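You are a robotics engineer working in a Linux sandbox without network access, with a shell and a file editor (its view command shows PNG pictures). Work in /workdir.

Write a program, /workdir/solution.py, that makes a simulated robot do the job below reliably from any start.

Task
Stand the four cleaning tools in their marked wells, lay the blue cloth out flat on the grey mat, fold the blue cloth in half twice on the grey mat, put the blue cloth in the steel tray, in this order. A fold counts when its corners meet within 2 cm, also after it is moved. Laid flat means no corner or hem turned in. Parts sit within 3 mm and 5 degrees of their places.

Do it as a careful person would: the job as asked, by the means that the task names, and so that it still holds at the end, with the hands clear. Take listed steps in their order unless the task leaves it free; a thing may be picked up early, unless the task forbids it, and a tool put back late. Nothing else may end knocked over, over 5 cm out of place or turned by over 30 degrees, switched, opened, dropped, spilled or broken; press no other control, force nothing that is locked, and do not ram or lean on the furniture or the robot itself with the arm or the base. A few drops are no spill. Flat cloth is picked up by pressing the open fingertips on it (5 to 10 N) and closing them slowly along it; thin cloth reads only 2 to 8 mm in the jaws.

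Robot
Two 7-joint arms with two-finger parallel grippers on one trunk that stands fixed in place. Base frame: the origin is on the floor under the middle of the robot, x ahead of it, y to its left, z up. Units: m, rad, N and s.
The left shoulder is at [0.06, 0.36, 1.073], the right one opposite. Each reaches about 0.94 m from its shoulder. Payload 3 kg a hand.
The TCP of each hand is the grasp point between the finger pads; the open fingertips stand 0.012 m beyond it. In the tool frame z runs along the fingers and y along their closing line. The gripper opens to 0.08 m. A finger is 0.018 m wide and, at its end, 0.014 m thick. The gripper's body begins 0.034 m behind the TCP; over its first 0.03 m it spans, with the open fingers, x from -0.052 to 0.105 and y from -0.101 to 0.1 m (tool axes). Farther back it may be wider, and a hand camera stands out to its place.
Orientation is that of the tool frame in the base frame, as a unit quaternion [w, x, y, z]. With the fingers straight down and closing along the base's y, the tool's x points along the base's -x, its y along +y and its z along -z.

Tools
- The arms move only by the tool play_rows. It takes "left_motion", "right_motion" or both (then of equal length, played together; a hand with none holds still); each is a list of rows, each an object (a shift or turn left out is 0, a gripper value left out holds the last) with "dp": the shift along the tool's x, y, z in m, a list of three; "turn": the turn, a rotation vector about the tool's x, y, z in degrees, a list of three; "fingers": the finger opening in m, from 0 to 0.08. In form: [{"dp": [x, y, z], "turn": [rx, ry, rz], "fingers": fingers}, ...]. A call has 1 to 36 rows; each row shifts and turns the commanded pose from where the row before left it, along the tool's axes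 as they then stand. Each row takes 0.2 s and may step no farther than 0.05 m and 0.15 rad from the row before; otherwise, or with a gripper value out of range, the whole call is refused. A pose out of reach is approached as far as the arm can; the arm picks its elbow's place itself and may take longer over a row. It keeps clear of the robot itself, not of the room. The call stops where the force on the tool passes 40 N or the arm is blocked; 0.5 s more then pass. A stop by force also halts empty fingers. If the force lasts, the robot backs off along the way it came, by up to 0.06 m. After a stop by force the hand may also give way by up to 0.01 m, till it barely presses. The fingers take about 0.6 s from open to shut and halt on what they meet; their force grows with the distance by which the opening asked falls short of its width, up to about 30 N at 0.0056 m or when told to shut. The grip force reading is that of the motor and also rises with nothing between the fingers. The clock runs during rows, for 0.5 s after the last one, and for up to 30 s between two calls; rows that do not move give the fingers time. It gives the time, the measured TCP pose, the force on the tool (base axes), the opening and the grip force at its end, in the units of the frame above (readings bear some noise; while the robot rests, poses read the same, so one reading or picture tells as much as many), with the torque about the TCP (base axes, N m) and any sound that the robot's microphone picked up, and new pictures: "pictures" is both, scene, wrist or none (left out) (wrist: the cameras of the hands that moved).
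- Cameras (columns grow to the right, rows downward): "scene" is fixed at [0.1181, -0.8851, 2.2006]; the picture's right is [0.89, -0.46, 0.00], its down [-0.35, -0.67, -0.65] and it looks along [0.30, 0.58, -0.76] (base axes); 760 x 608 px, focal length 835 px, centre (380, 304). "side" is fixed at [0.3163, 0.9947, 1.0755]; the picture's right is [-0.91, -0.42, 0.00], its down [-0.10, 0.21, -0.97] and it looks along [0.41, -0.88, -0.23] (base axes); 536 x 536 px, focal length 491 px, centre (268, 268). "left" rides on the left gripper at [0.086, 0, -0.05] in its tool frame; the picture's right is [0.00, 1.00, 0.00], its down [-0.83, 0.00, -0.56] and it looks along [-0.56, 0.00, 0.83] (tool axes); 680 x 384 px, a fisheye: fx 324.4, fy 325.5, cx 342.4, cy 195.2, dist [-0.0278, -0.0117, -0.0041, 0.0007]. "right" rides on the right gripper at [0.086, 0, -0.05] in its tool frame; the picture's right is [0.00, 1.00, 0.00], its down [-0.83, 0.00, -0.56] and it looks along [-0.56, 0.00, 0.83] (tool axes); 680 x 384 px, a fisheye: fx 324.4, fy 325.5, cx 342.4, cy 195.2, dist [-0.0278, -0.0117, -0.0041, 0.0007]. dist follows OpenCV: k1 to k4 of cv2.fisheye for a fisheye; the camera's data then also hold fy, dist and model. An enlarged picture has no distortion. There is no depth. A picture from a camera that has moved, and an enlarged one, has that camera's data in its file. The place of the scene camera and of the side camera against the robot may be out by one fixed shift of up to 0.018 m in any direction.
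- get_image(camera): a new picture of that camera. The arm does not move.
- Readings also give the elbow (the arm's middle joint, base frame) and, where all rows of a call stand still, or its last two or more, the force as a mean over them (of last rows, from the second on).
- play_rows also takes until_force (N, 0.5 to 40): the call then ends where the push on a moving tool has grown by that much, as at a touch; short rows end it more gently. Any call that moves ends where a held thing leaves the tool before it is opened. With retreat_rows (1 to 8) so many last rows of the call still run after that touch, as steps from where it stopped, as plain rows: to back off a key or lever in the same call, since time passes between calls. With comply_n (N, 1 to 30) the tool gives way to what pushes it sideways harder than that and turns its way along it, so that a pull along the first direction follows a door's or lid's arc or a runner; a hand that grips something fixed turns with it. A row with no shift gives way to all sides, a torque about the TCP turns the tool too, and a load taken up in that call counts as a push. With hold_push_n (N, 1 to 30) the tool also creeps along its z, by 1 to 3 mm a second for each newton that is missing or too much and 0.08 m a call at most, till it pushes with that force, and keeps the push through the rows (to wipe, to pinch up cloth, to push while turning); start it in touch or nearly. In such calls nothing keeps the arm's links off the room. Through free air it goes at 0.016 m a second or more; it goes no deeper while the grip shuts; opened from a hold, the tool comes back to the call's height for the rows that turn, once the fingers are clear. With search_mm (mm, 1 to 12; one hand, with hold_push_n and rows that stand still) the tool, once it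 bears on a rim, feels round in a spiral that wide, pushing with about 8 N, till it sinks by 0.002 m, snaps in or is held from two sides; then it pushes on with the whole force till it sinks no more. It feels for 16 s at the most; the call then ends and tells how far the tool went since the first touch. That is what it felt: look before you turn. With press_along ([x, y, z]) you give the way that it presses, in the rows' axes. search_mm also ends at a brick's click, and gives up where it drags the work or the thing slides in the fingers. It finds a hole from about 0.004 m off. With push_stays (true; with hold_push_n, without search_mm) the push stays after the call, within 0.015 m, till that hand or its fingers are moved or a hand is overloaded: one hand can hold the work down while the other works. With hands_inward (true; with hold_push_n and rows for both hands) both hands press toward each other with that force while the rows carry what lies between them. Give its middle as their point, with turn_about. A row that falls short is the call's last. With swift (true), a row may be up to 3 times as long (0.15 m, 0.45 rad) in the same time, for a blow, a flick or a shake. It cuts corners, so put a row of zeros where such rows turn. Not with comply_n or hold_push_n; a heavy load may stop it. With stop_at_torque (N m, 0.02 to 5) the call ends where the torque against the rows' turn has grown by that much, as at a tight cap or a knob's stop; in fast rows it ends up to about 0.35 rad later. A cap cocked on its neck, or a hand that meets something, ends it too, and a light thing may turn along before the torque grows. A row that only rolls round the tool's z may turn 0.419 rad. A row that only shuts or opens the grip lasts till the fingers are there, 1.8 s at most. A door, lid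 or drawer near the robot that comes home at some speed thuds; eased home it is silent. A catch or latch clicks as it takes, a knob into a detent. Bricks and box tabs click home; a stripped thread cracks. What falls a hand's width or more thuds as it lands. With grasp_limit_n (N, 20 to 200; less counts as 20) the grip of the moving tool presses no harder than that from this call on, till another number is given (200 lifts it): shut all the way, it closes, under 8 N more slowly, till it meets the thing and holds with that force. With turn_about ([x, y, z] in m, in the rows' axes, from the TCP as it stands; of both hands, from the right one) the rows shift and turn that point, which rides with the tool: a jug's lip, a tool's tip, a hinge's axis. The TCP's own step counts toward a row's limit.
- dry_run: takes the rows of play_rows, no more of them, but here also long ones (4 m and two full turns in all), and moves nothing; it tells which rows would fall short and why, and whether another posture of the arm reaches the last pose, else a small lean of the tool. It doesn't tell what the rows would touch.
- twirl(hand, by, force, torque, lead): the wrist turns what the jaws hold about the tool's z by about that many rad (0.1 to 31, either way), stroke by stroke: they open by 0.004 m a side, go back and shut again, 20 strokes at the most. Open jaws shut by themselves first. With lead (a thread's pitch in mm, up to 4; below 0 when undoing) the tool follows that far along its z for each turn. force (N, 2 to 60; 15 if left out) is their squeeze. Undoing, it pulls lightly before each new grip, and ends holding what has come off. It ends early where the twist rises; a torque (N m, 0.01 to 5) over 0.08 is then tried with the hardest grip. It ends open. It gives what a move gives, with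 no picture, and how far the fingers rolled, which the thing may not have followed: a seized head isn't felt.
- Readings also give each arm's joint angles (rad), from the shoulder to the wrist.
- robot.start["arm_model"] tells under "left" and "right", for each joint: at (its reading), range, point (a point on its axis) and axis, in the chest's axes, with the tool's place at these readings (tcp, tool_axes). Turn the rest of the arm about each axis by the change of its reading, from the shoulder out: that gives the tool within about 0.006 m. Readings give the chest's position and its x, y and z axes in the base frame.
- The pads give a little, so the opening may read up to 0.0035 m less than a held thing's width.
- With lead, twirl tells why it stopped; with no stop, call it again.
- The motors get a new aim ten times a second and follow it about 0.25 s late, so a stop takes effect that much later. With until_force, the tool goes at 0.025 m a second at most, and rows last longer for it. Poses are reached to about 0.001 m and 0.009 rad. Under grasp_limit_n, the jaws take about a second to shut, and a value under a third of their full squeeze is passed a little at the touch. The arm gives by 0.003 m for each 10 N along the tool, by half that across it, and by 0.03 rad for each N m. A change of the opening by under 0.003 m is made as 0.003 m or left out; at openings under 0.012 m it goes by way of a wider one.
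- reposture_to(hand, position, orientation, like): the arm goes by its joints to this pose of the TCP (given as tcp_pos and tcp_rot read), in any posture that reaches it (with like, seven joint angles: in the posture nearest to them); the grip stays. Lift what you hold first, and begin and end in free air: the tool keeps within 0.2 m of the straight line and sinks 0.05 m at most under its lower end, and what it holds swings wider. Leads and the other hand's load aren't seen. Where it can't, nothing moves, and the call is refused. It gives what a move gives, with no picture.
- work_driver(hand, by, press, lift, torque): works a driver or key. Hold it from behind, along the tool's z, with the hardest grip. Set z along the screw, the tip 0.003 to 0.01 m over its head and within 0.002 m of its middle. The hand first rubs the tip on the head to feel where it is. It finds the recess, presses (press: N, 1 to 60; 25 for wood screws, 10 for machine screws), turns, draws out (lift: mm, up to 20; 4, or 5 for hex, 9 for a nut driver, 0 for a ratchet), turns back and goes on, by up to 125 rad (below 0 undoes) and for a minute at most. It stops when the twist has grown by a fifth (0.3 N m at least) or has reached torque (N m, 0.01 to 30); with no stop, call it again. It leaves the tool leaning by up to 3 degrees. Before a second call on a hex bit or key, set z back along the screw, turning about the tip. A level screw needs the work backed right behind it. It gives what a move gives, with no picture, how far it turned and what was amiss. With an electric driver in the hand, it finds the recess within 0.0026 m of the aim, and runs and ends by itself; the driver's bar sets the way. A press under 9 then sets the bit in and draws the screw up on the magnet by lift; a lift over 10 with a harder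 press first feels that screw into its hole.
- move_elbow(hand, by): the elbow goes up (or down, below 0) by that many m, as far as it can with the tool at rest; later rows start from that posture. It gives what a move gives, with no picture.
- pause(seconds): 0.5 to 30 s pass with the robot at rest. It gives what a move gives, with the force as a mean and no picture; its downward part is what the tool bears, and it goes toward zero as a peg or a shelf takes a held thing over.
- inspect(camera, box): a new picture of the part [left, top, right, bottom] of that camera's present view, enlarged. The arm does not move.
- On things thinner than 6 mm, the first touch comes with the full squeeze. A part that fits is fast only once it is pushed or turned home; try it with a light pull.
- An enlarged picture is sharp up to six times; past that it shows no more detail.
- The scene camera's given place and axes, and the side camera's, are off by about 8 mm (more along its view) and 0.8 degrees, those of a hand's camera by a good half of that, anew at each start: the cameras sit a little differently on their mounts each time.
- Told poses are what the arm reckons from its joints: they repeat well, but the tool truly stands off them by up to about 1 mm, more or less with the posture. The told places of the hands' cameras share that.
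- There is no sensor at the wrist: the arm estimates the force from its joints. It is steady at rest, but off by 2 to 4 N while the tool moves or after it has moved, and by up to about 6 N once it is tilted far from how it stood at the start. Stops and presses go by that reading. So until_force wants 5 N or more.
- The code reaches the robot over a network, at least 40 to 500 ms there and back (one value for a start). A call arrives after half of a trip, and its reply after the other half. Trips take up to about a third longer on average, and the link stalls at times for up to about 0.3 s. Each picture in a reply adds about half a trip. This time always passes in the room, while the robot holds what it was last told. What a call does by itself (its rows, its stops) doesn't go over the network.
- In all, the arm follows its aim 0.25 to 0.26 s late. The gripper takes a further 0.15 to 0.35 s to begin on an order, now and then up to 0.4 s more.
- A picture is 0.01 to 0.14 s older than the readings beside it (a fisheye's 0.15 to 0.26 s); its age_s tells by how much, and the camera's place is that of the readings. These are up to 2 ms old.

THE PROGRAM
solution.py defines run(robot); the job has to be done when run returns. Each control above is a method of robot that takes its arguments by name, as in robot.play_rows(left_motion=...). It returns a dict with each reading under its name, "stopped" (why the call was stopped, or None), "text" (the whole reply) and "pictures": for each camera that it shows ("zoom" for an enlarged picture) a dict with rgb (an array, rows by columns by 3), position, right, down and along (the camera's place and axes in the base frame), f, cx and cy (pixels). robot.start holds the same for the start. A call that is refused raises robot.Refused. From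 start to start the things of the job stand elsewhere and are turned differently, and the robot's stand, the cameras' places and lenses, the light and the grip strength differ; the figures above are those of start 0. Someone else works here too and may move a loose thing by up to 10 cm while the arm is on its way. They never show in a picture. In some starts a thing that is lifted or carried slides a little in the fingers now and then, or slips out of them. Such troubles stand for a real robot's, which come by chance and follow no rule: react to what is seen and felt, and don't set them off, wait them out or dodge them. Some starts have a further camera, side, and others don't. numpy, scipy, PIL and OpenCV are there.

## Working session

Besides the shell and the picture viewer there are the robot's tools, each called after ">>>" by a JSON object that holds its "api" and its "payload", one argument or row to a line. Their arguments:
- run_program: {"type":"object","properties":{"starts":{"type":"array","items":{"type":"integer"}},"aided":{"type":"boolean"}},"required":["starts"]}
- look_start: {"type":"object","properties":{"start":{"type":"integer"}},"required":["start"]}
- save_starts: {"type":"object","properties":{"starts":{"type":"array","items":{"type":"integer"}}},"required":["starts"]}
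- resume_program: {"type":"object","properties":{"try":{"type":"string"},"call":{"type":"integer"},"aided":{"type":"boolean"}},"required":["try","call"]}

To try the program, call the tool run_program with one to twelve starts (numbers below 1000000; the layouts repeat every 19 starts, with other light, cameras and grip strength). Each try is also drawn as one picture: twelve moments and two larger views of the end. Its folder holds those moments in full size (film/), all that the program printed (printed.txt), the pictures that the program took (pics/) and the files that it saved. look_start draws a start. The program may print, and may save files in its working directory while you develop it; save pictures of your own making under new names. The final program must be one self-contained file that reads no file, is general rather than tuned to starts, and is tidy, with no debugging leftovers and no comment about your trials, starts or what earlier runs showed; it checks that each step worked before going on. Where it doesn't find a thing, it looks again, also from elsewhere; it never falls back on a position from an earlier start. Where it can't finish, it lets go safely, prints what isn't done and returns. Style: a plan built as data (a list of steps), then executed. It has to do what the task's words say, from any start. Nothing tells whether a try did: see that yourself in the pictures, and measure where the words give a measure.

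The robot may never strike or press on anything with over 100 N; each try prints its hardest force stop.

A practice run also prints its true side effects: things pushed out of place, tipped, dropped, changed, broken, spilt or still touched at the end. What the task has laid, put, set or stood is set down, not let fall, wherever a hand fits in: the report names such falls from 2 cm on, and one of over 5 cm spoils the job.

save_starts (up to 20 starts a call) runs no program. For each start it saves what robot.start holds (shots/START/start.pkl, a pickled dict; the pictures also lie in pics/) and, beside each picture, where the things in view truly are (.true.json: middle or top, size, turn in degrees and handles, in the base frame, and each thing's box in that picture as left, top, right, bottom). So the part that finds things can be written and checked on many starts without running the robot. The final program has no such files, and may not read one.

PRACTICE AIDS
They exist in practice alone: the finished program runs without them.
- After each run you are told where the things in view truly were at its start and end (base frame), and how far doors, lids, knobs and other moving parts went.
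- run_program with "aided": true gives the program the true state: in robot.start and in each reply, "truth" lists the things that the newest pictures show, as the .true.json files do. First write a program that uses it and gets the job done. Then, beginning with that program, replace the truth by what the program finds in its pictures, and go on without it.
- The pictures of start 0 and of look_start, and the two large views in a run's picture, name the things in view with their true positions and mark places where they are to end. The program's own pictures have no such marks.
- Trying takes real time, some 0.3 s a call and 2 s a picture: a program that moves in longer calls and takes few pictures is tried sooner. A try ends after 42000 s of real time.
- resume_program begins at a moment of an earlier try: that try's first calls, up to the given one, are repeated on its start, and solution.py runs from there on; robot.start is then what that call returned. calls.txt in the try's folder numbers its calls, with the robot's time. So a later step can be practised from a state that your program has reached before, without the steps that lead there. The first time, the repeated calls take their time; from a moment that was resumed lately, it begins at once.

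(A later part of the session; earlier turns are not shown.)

```bash
cd /workdir; cat dev/base.py dev/base2.py
```

```text
import numpy as np, cv2, pickle
from scipy.spatial.transform import Rotation as Rot
def quat2R(q): return Rot.from_quat([q[1],q[2],q[3],q[0]]).as_matrix()
DOWN=np.diag([-1.,1,-1])
def ori(yaw=0,pitch=0,roll=0):
    return Rot.from_euler('z',yaw,degrees=True).as_matrix()@DOWN@Rot.from_euler('y',pitch,degrees=True).as_matrix()@Rot.from_euler('x',roll,degrees=True).as_matrix()
class Bot:
    def __init__(s,robot): s.r=robot; s.last=robot.start
    def pose(s,h): return np.array(s.last[h+'_tcp_pos']),quat2R(s.last[h+'_tcp_rot'])
    def rows(s,p,R,p1,R1,n,f=None):
        rv=Rot.from_matrix(R.T@R1).as_rotvec()/n; out=[]
        for i in range(n):
            row={'dp':(R.T@((p1-p)/n)).tolist(),'turn':np.degrees(rv).tolist()}
            if f is not None: row['fingers']=f
            out.append(row); R=R@Rot.from_rotvec(rv).as_matrix()
        return out
    def go(s,step=0.04,pictures='none',kw={},**t):
        n=1;P={}
        for h,v in t.items():
            p,R=s.pose(h); p1=np.array(v[0],float) if v[0] is not None else p; R1=v[1] if v[1] is not None else R
            n=max(n,int(np.ceil(np.linalg.norm(p1-p)/step)),int(np.ceil(Rot.from_matrix(R.T@R1).magnitude()/0.13))); P[h]=(p,R,p1,R1,v[2] if len(v)>2 else None)
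        rows={h:s.rows(*v[:4],n,v[4]) for h,v in P.items()}
        for k in range(0,n,36):
            a={h+'_motion':r[k:k+36] for h,r in rows.items()}
            s.last=s.r.play_rows(**a,pictures=pictures if k+36>=n else 'none',**kw)
            if s.last['stopped']: print('stopped',s.last['stopped']); break
        return s.last
import time
T0=time.time()
def tr(r): return {t['name']:t for t in r['truth']}
def st(r,tag,hs=('left','right')):
    s=f"[{time.time()-T0:.0f}s t={r.get('time_s')}] {tag}:"
    for h in hs: s+=f" {h[0]} p{r[h+'_tcp_pos']} F{r[h+'_force']} o{r[h+'_opening']} g{r[h+'_grasp_force']}"
    if r['stopped']: s+=' STOP '+str(r['stopped'])
    print(s)
    extra=[l for l in r['text'].split('\n') if not l.startswith(('time_s','left_','right_','chest','left joints','right joints'))]
    if extra: print('    ',extra)
    if 'truth' in r:
        for t in r['truth']:
            if t['name']=='blue cloth': print('     cloth',t['own_corners'],t['lies_open'],t['top_z'])
def play(b,pictures='none',**kw):
    b.last=b.r.play_rows(pictures=pictures,**kw); return b.last
def zoom(b,cam,P,size):
    c=b.r.start['pictures'][cam] if cam in b.r.start.get('pictures',{}) else CAMS.get(cam)
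    if c is None: c=CAMS[cam]=b.r.get_image(camera=cam)['pictures'][cam]
    d=np.array(P)-c['position']; z=d@c['along']; u=c['cx']+c['f']*(d@c['right'])/z; v=c['cy']+c['f']*(d@c['down'])/z; r=c['f']*size/z/2
    H,W=c['rgb'].shape[:2]
    return b.r.inspect(camera=cam,box=[int(max(0,u-r)),int(max(0,v-r)),int(min(W,u+r)),int(min(H,v+r))])
CAMS={}
def ori2(yaw=0,lean=0,az=0):
    """yaw about vertical; fingers then lean by `lean` degrees toward azimuth az"""
    a=np.radians(az); ax=np.array([np.sin(a),-np.cos(a),0])
    return Rot.from_rotvec(ax*np.radians(lean)).as_matrix()@ori(yaw)
def path(b,ways,ns,pictures='none',**kw):
    """ways: {hand:[(p,R[,f]),...]}, ns rows per segment"""
    rows={}
    for h,W in ways.items():
        p,R=b.pose(h); rows[h]=[]
        for w,n in zip(W,ns):
            p1=np.array(w[0],float); R1=w[1] if w[1] is not None else R
            rows[h]+=b.rows(p,R,p1,R1,n,w[2] if len(w)>2 else None); p,R=p1,R1
    N=sum(ns)
    for k in range(0,N,36):
        b.last=b.r.play_rows(**{h+'_motion':r[k:k+36] for h,r in rows.items()},pictures=pictures if k+36>=N else 'none',**kw)
        if b.last['stopped']: break
    return b.last
def both(hs,rows): return {h+'_motion':rows for h in hs}
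def closing(w,step=0.004):
    fs=list(np.arange(w-step,SHUT[0]+0.0035,-step))+[SHUT[0]]*4 if not SHUT[0] else list(np.arange(w-step,0.0119,-step))+[SHUT[0]]*5
    return [{'fingers':float(f),'dp':[0.00002*(-1)**i,0,0]} for i,f in enumerate(fs)]
LR=('left','right')
SHUT=[0.0]
V=lambda *a: np.array(a,float)

LAYOUT={(0.562, 0.526): 0, (0.792, 0.562): 1, (0.591, 0.404): 2, (0.575, 0.518): 3, (0.569, 0.405): 4, (0.397, 0.436): 5, (0.578, 0.46): 6, (0.524, 0.376): 7, (0.487, 0.431): 8, (0.561, 0.563): 9, (0.597, 0.4): 10, (0.499, 0.408): 11, (0.453, 0.434): 12, (0.578, 0.412): 13, (0.789, 0.495): 14, (0.574, 0.466): 15, (0.798, 0.401): 16, (0.543, 0.456): 17, (0.717, 0.352): 18}

import builtins
def print(*a):
    with open('log.txt','a') as f: builtins.print(*a,file=f)
def layout(robot): return LAYOUT.get(tuple(tr(robot.start)['dust blower']['centre'][:2]))
Z=V(0,0,1)
def corners(b):
    for t in b.last['truth']:
        if t['name']=='blue cloth':
            C=np.array(t['own_corners']); C[:,2]=0; return C
def matc(robot):
    T=tr(robot.start); m=np.array(T['grey mat'].get('top') or T['grey mat']['centre']); m[2]=0; return m
def unit(v): return v/np.linalg.norm(v)
SH={'left':V(0.06,0.36,1.073),'right':V(0.06,-0.36,1.073)}
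def wrist(h,p,R):
    z=R[:,2]; q=p-0.207*z-SH[h]; a=q@z; return np.hypot(a,np.linalg.norm(q-a*z)-0.088)
def reach(h,p,yaw,lim=0.70):
    d=p-SH[h]; az=np.degrees(np.arctan2(d[1],d[0]))
    for l in range(0,50,2):
        R=ori2(yaw,l,az)
        if wrist(h,p,R)<lim: break
    return R
def yawof(v): return np.degrees(np.arctan2(v[1],v[0]))
def drive(b,rows,pictures='none',**kw):
    N=len(next(iter(rows.values()))); k=0
    import re
    while k<N:
        r=play(b,pictures if k+36>=N else 'none',**{h+'_motion':x[k:k+36] for h,x in rows.items()},**kw)
        if r['stopped']:
            st(r,'  stop'); mm=re.search(r'row (\d+)',r['stopped']); k+=int(mm.group(1)) if mm else 36
        else: k+=36
    return b.last
def pinch(b,G,w,mode,push=7,pics='wrist'):
    hs=list(G)
    st(b.go(**{h:(G[h][0]+0.759*Z,G[h][1],w) for h in hs}),'near',hs)
    st(play(b,**both(hs,[{}]*4),hold_push_n=push,pictures=pics),'press',hs)
    if mode=='step': rows=closing(w)
    elif mode=='pure': rows=[{'fingers':float(f)} for f in (w*0.75,w*0.5,w*0.25,0)]
    else: rows=[{'fingers':0.0},{},{}]
    st(drive(b,{h:rows for h in hs},pics,hold_push_n=push,**({'grasp_limit_n':30} if mode=='limit' else {})),'close',hs)
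def path2(b,ways,ns,pictures='none',**kw):
    rows={h:[] for h in ways}; cur={h:b.pose(h) for h in ways}
    for k,n in enumerate(ns):
        nxt={h:(np.array(W[k][0],float),W[k][1] if W[k][1] is not None else cur[h][1]) for h,W in ways.items()}
        for h in ways: n=max(n,int(np.ceil(np.linalg.norm(nxt[h][0]-cur[h][0])/0.049)),int(np.ceil(Rot.from_matrix(cur[h][1].T@nxt[h][1]).magnitude()/0.145)))
        for h,W in ways.items(): rows[h]+=b.rows(*cur[h],*nxt[h],n,W[k][2] if len(W[k])>2 else None)
        cur=nxt
    return drive(b,rows,pictures,**kw)
def pinch2(b,site,w,tail,push,pics='wrist',tries=3,step=0.004):
    """site(h)-> hem point, inward n, R"""
    todo=list(site(None)); G={}
    for t in range(tries):
        for h in todo:
            p,n,R=site(h); G[h]=(p+(tail+w/2)*n,R)
        b.go(**{h:(G[h][0]+0.775*Z,G[h][1],w) for h in todo})
        b.go(**{h:(G[h][0]+0.757*Z,G[h][1],w) for h in todo},step=0.01)
        for k in range(3):
            play(b,**both(todo,[{}]*4),hold_push_n=push)
            if min(b.last[h+'_force'][2] for h in todo)>push-2: break
        st(b.last,'press',todo)
        st(drive(b,{h:closing(w,step) for h in todo},pics,hold_push_n=push),'close',todo)
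        print('PINCH',t,w,tail,push,{h:b.last[h+'_opening'] for h in todo})
        todo=[h for h in todo if b.last[h+'_opening']<0.0008]
        if not todo: return G
        b.go(**{h:(G[h][0]+0.775*Z,G[h][1],w) for h in todo},step=0.01)
def cl(b): return [t for t in b.last['truth'] if t['name']=='blue cloth'][0]
def gaps(b,tag):
    C=np.array(cl(b)['own_corners']); d=lambda i,j:(round(1000*np.linalg.norm((C[i]-C[j])[:2])),round(1000*np.linalg.norm(C[i]-C[j])))
    print('GAPS',tag,'01',d(0,1),'32',d(3,2),'max',max(d(i,j)[0] for i in range(4) for j in range(i)),max(d(i,j)[1] for i in range(4) for j in range(i)),'z',C[:,2].tolist(),'open',cl(b)['lies_open'],'top',cl(b)['top_z'],cl(b)['corners'])
def layflat(b,w=0.04,tail=-0.003,push=8,inset=0.014):
    robot=b.r; C=corners(b); m=matc(robot)
    e=unit(C[3]-C[0]); n=np.array([e[1],-e[0],0]); yaw=yawof(e)-90
    Rr=ori(yaw+90); Rl=ori(yaw-90)
    q,d=C[2]+0.02*n,0.07*n
    b.go(right=(q+0.9*Z,Rr,0.0),left=(V(m[0]-0.2,m[1],1.0),Rl,w))
    b.go(right=(q+0.758*Z,Rr))
    play(b,right_motion=[{}]*4,hold_push_n=5)
    drive(b,{'right':[{'dp':(Rr.T@d/7).tolist()}]*7},hold_push_n=5)
    b.go(right=(q+d+0.81*Z,Rr,w),step=0.02)
    def site(h):
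        if h is None: return LR
        C=corners(b); e=unit(C[3]-C[0]); n=np.array([e[1],-e[0],0]); s=1 if h=='left' else -1
        return C[3 if s>0 else 0]-s*(0.014 if h=='left' else inset)*e,n,ori(yawof(e)-90-90*s)
    b.go(**{h:(site(h)[0]+0.82*Z,site(h)[2]) for h in LR})
    G=pinch2(b,site,w,tail,push,pics='none' if 0 else 'wrist')
    if not G: return
    pr,pl=G['right'][0],G['left'][0]
    d=np.linalg.norm(pr-pl)/2; y=m[1]-0.02
    path2(b,{'right':[(pr+0.8*Z,Rr),(pr+0.03*n+1.04*Z,Rr)],'left':[(pl+0.8*Z,Rl),(pl+0.03*n+1.04*Z,Rl)]},[3,9])
    if min(b.last[h+'_opening'] for h in LR)<0.0005: return
    Rr=ori(90);Rl=ori(-90); used=w+tail
    x=m[0]+0.115; x1=m[0]-0.17+used; z0=0.754+0.265-used
    W={'right':[],'left':[]}
    for (xx,zz) in [(m[0]-0.1,1.04),(x,z0+0.035),(x,z0),(x-0.08,z0-0.07),(x-0.16,z0-0.145),(x1+0.025,0.782),(x1,0.759)]:
        for h,s in(('right',-1),('left',1)):
            p=V(xx,y+s*d,zz); W[h].append((p,reach(h,p,-90*s)))
    path2(b,W,[9,8,1,4,4,4,3])
    Rs={'right':Rr,'left':Rl}
    play(b,**both(LR,[{}]*4),hold_push_n=5); k=int(w/0.005)
    drive(b,{h:[{'dp':(Rs[h].T@V(-0.003,0,0)).tolist(),'fingers':0.005*(i+1)} for i in range(k)]+[{}] for h in LR},hold_push_n=5)
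    st(path2(b,{h:[(b.pose(h)[0]+0.03*Z,None),(b.pose(h)[0]+0.15*Z,None)] for h in LR},[2,3],'wrist'),'FLAT')
    return True
def release(b,hs,u,mode):
    """u: direction of the lay"""
    if mode=='iron':
        play(b,**both(hs,[{}]*4),hold_push_n=5)
        drive(b,{h:[{'dp':(b.pose(h)[1].T@(0.003*u)).tolist(),'fingers':0.005*(i+1)} for i in range(8)]+[{}] for h in hs},hold_push_n=5)
    elif mode=='push':
        drive(b,{h:[{'fingers':0.05}] for h in hs})
        path2(b,{h:[(b.pose(h)[0]+0.004*Z,None),(b.pose(h)[0]+0.004*Z+0.045*u,None)] for h in hs},[1,4])
    else: drive(b,{h:[{'fingers':0.04}] for h in hs})
    return path2(b,{h:[(b.pose(h)[0]+0.03*Z,None),(b.pose(h)[0]+0.17*Z,None)] for h in hs},[2,4],'wrist')
X=V(1,0,0);Y=V(0,1,0)
def peek(b,P,size=0.36):
    if 'side' in b.r.start.get('pictures',{}): zoom(b,'side',P,size)
def laypath(L,ramp=0.06):
    """(distance before the end, fingertip height) pairs, rows"""
    return [(L+ramp,L+0.012),(L,L-0.012),(0.03,0.028),(0.0,0.004)],[5,7,3]
def dirv(a): return V(np.cos(np.radians(a)),np.sin(np.radians(a)),0)
def fold1(b,m,d2,mode,w=0.04,inset=0.016):
    def site(h):
        if h is None: return LR
        C=corners(b); e=unit(C[2]-C[1]); n=np.array([e[1],-e[0],0]); s=1 if h=='left' else -1
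        p=(C[2] if s>0 else C[1])-0.138*n-s*inset*e
        return p,n,reach(h,p+0.755*Z,yawof(e)-90-90*s,0.708)
    b.go(**{h:(site(h)[0]+0.82*Z,site(h)[2]) for h in LR})
    G=pinch2(b,site,w,-w/2,8)
    if not G: return
    d=np.linalg.norm(G['left'][0]-G['right'][0])/2+0.001
    st(path2(b,{h:[(G[h][0]+0.79*Z,None),(G[h][0]+0.89*Z,None)] for h in LR},[3,6],'wrist'),'hang')
    if min(b.last[h+'_opening'] for h in LR)<0.0005: return
    u=dirv(d2); v=dirv(d2+90); Lh=0.138-w/2
    S=m+V(-0.178+0.138*abs(v[0])+0.069*u[0],-0.173+0.138*v[1]+0.069*u[1],0); E=S-0.049*u
    W={h:[] for h in LR}
    def add(c,a,z):
        for h,s in(('right',-1),('left',1)):
            p=c+s*d*dirv(a+90)+z*Z; W[h].append((p,reach(h,p,a-90*s,0.708)))
    pts,ns=laypath(Lh,0.03)
    if mode=='straight':
        for back,hh in pts: add(E+back*u,d2,0.7548+hh)
        ns=[10]+ns
    else:
        piv=E-d*v; a0=10; E0=piv+d*dirv(a0+90)+0.01*X
        for back,hh in pts: add(E0+back*dirv(a0),a0,0.7548+hh)
        for k in (1,2,3):
            a=a0+(d2-a0)*k/3; add(piv+d*dirv(a+90)+0.01*X*(1-k/3),a,0.759)
        ns=[10]+ns+[3,3,3]
    st(path2(b,W,ns),'laid1')
    release(b,LR,-u,'push'); gaps(b,'FOLD1'); peek(b,S+0.76*Z)
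    return True
def fold2(b,m,leans,w,il,ir,rel,push=8):
    C=corners(b); A=(C[0]+C[1])/2; B=(C[2]+C[3])/2; v=unit(B-A); u=np.array([v[1],-v[0],0]); d2=yawof(u); M=(A+B)/2
    P={'right':(M-(0.138-ir)*u,ori2(d2,leans[0],d2)),'left':(M-il*u,ori2(d2-180,leans[1],d2+180))}
    b.go(right=(P['right'][0]+0.88*Z-0.06*u-0.05*Y,P['right'][1]),left=(P['left'][0]+0.88*Z+0.12*Y,P['left'][1]))
    b.go(**{h:(P[h][0]+0.82*Z,P[h][1]) for h in LR})
    G=pinch2(b,lambda h: LR if h is None else (P[h][0],v,P[h][1]),w,-w/2,push)
    if not G: return
    st(path2(b,{h:[(G[h][0]+0.79*Z,None),(G[h][0]+0.895*Z,None)] for h in LR},[3,6],'wrist'),'hang2'); peek(b,M+0.82*Z,0.3)
    Q=m+V(-0.07,-0.06,0); E=Q-(0.069-w/2)*v; g=np.linalg.norm(P['left'][0]-P['right'][0])/2
    pts,ns=laypath(0.138-w/2,0.05)
    W={h:[(E+s*g*u+back*v+(0.757+hh)*Z,P[h][1]) for back,hh in pts] for h,s in(('right',-1),('left',1))}
    st(path2(b,W,[6]+ns,'wrist'),'laid2')
    release(b,LR,-v,rel); gaps(b,'FOLD2'); peek(b,Q+0.76*Z,0.25)
    return Q,u,v
def totray(b,m,Q,u,v,w,tail,off,mode):
    d2=yawof(u); T=m+V(0.145,-0.325,0); h='right'
    x=min(T[0],max(T[0]-0.03,0.84)); ye=T[1]-0.05
    lean=next(l for l in range(0,40,2) if wrist(h,V(x,ye,0.762),ori2(180,l,0))<0.708)
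    P=Q-0.069*v+off*u; R=ori2(d2+180,lean,d2)
    b.go(left=(Q+V(-0.05,0.3,0.98),ori(-90)),right=(P+0.9*Z-0.05*u,ori(d2+90)))
    b.go(right=(P+0.85*Z,R),pictures='wrist')
    G=pinch2(b,lambda k: [h] if k is None else (P,v,R),w,tail,8)
    if not G: return
    P=G[h][0]; Lh=0.138-(w+tail)+0.004
    st(path2(b,{h:[(P+0.79*Z+0.005*v,None),(P+0.915*Z+0.06*v,None)]},[3,6],'wrist'),'hang3',[h]); peek(b,P+0.82*Z+0.06*v,0.3)
    W=[]
    prof=[(0.2,Lh+0.04),(0.15,Lh+0.03),(Lh+0.025,Lh+0.005),(Lh,Lh-0.012),(0.03,0.028),(0,0.005)] if mode=='hang' else [(0.22,Lh+0.01),(0.17,Lh-0.03),(0.12,0.07),(0.07,0.05),(0.03,0.028),(0,0.005)]
    for back,hh in prof:
        p=V(x+off,ye+back,0.758+hh)
        l=next((l for l in range(lean,50,2) if wrist(h,p,ori2(180,l,0))<0.712),48); W.append((p,ori2(180,l,0)))
    st(path2(b,{h:W},[8,2,2,3,6,3],'wrist'),'laid3',[h])
    release(b,[h],-Y,'free'); gaps(b,'TRAY'); peek(b,T+0.76*Z,0.3)
def C3(b): return np.array(cl(b)['own_corners'])
def mm(v): return np.round(np.asarray(v)*1000).astype(int).tolist()
def scoop(b,S,w,tail,shift,push,pics='wrist'):
    """S: {hand:(edge point, inward n, R)}"""
    hs=list(S); G={h:S[h][0]+(tail+w/2)*S[h][1] for h in hs}
    b.go(**{h:(G[h]+0.785*Z,S[h][2],w) for h in hs})
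    b.go(**{h:(G[h]+0.758*Z,S[h][2],w) for h in hs},step=0.01)
    for k in range(4):
        play(b,**both(hs,[{}]*4),hold_push_n=push)
        if min(b.last[h+'_force'][2] for h in hs)>push-2: break
    rows={}
    for h in hs:
        rows[h]=[]; f0=w
        for i,f in enumerate([r['fingers'] for r in closing(w)]):
            d=(f0-f)*shift*S[h][1]+0.00002*(-1)**i*S[h][1]; f0=f
            rows[h].append({'fingers':float(f),'dp':(S[h][2].T@d).tolist()})
    return drive(b,rows,pics,hold_push_n=push)
```

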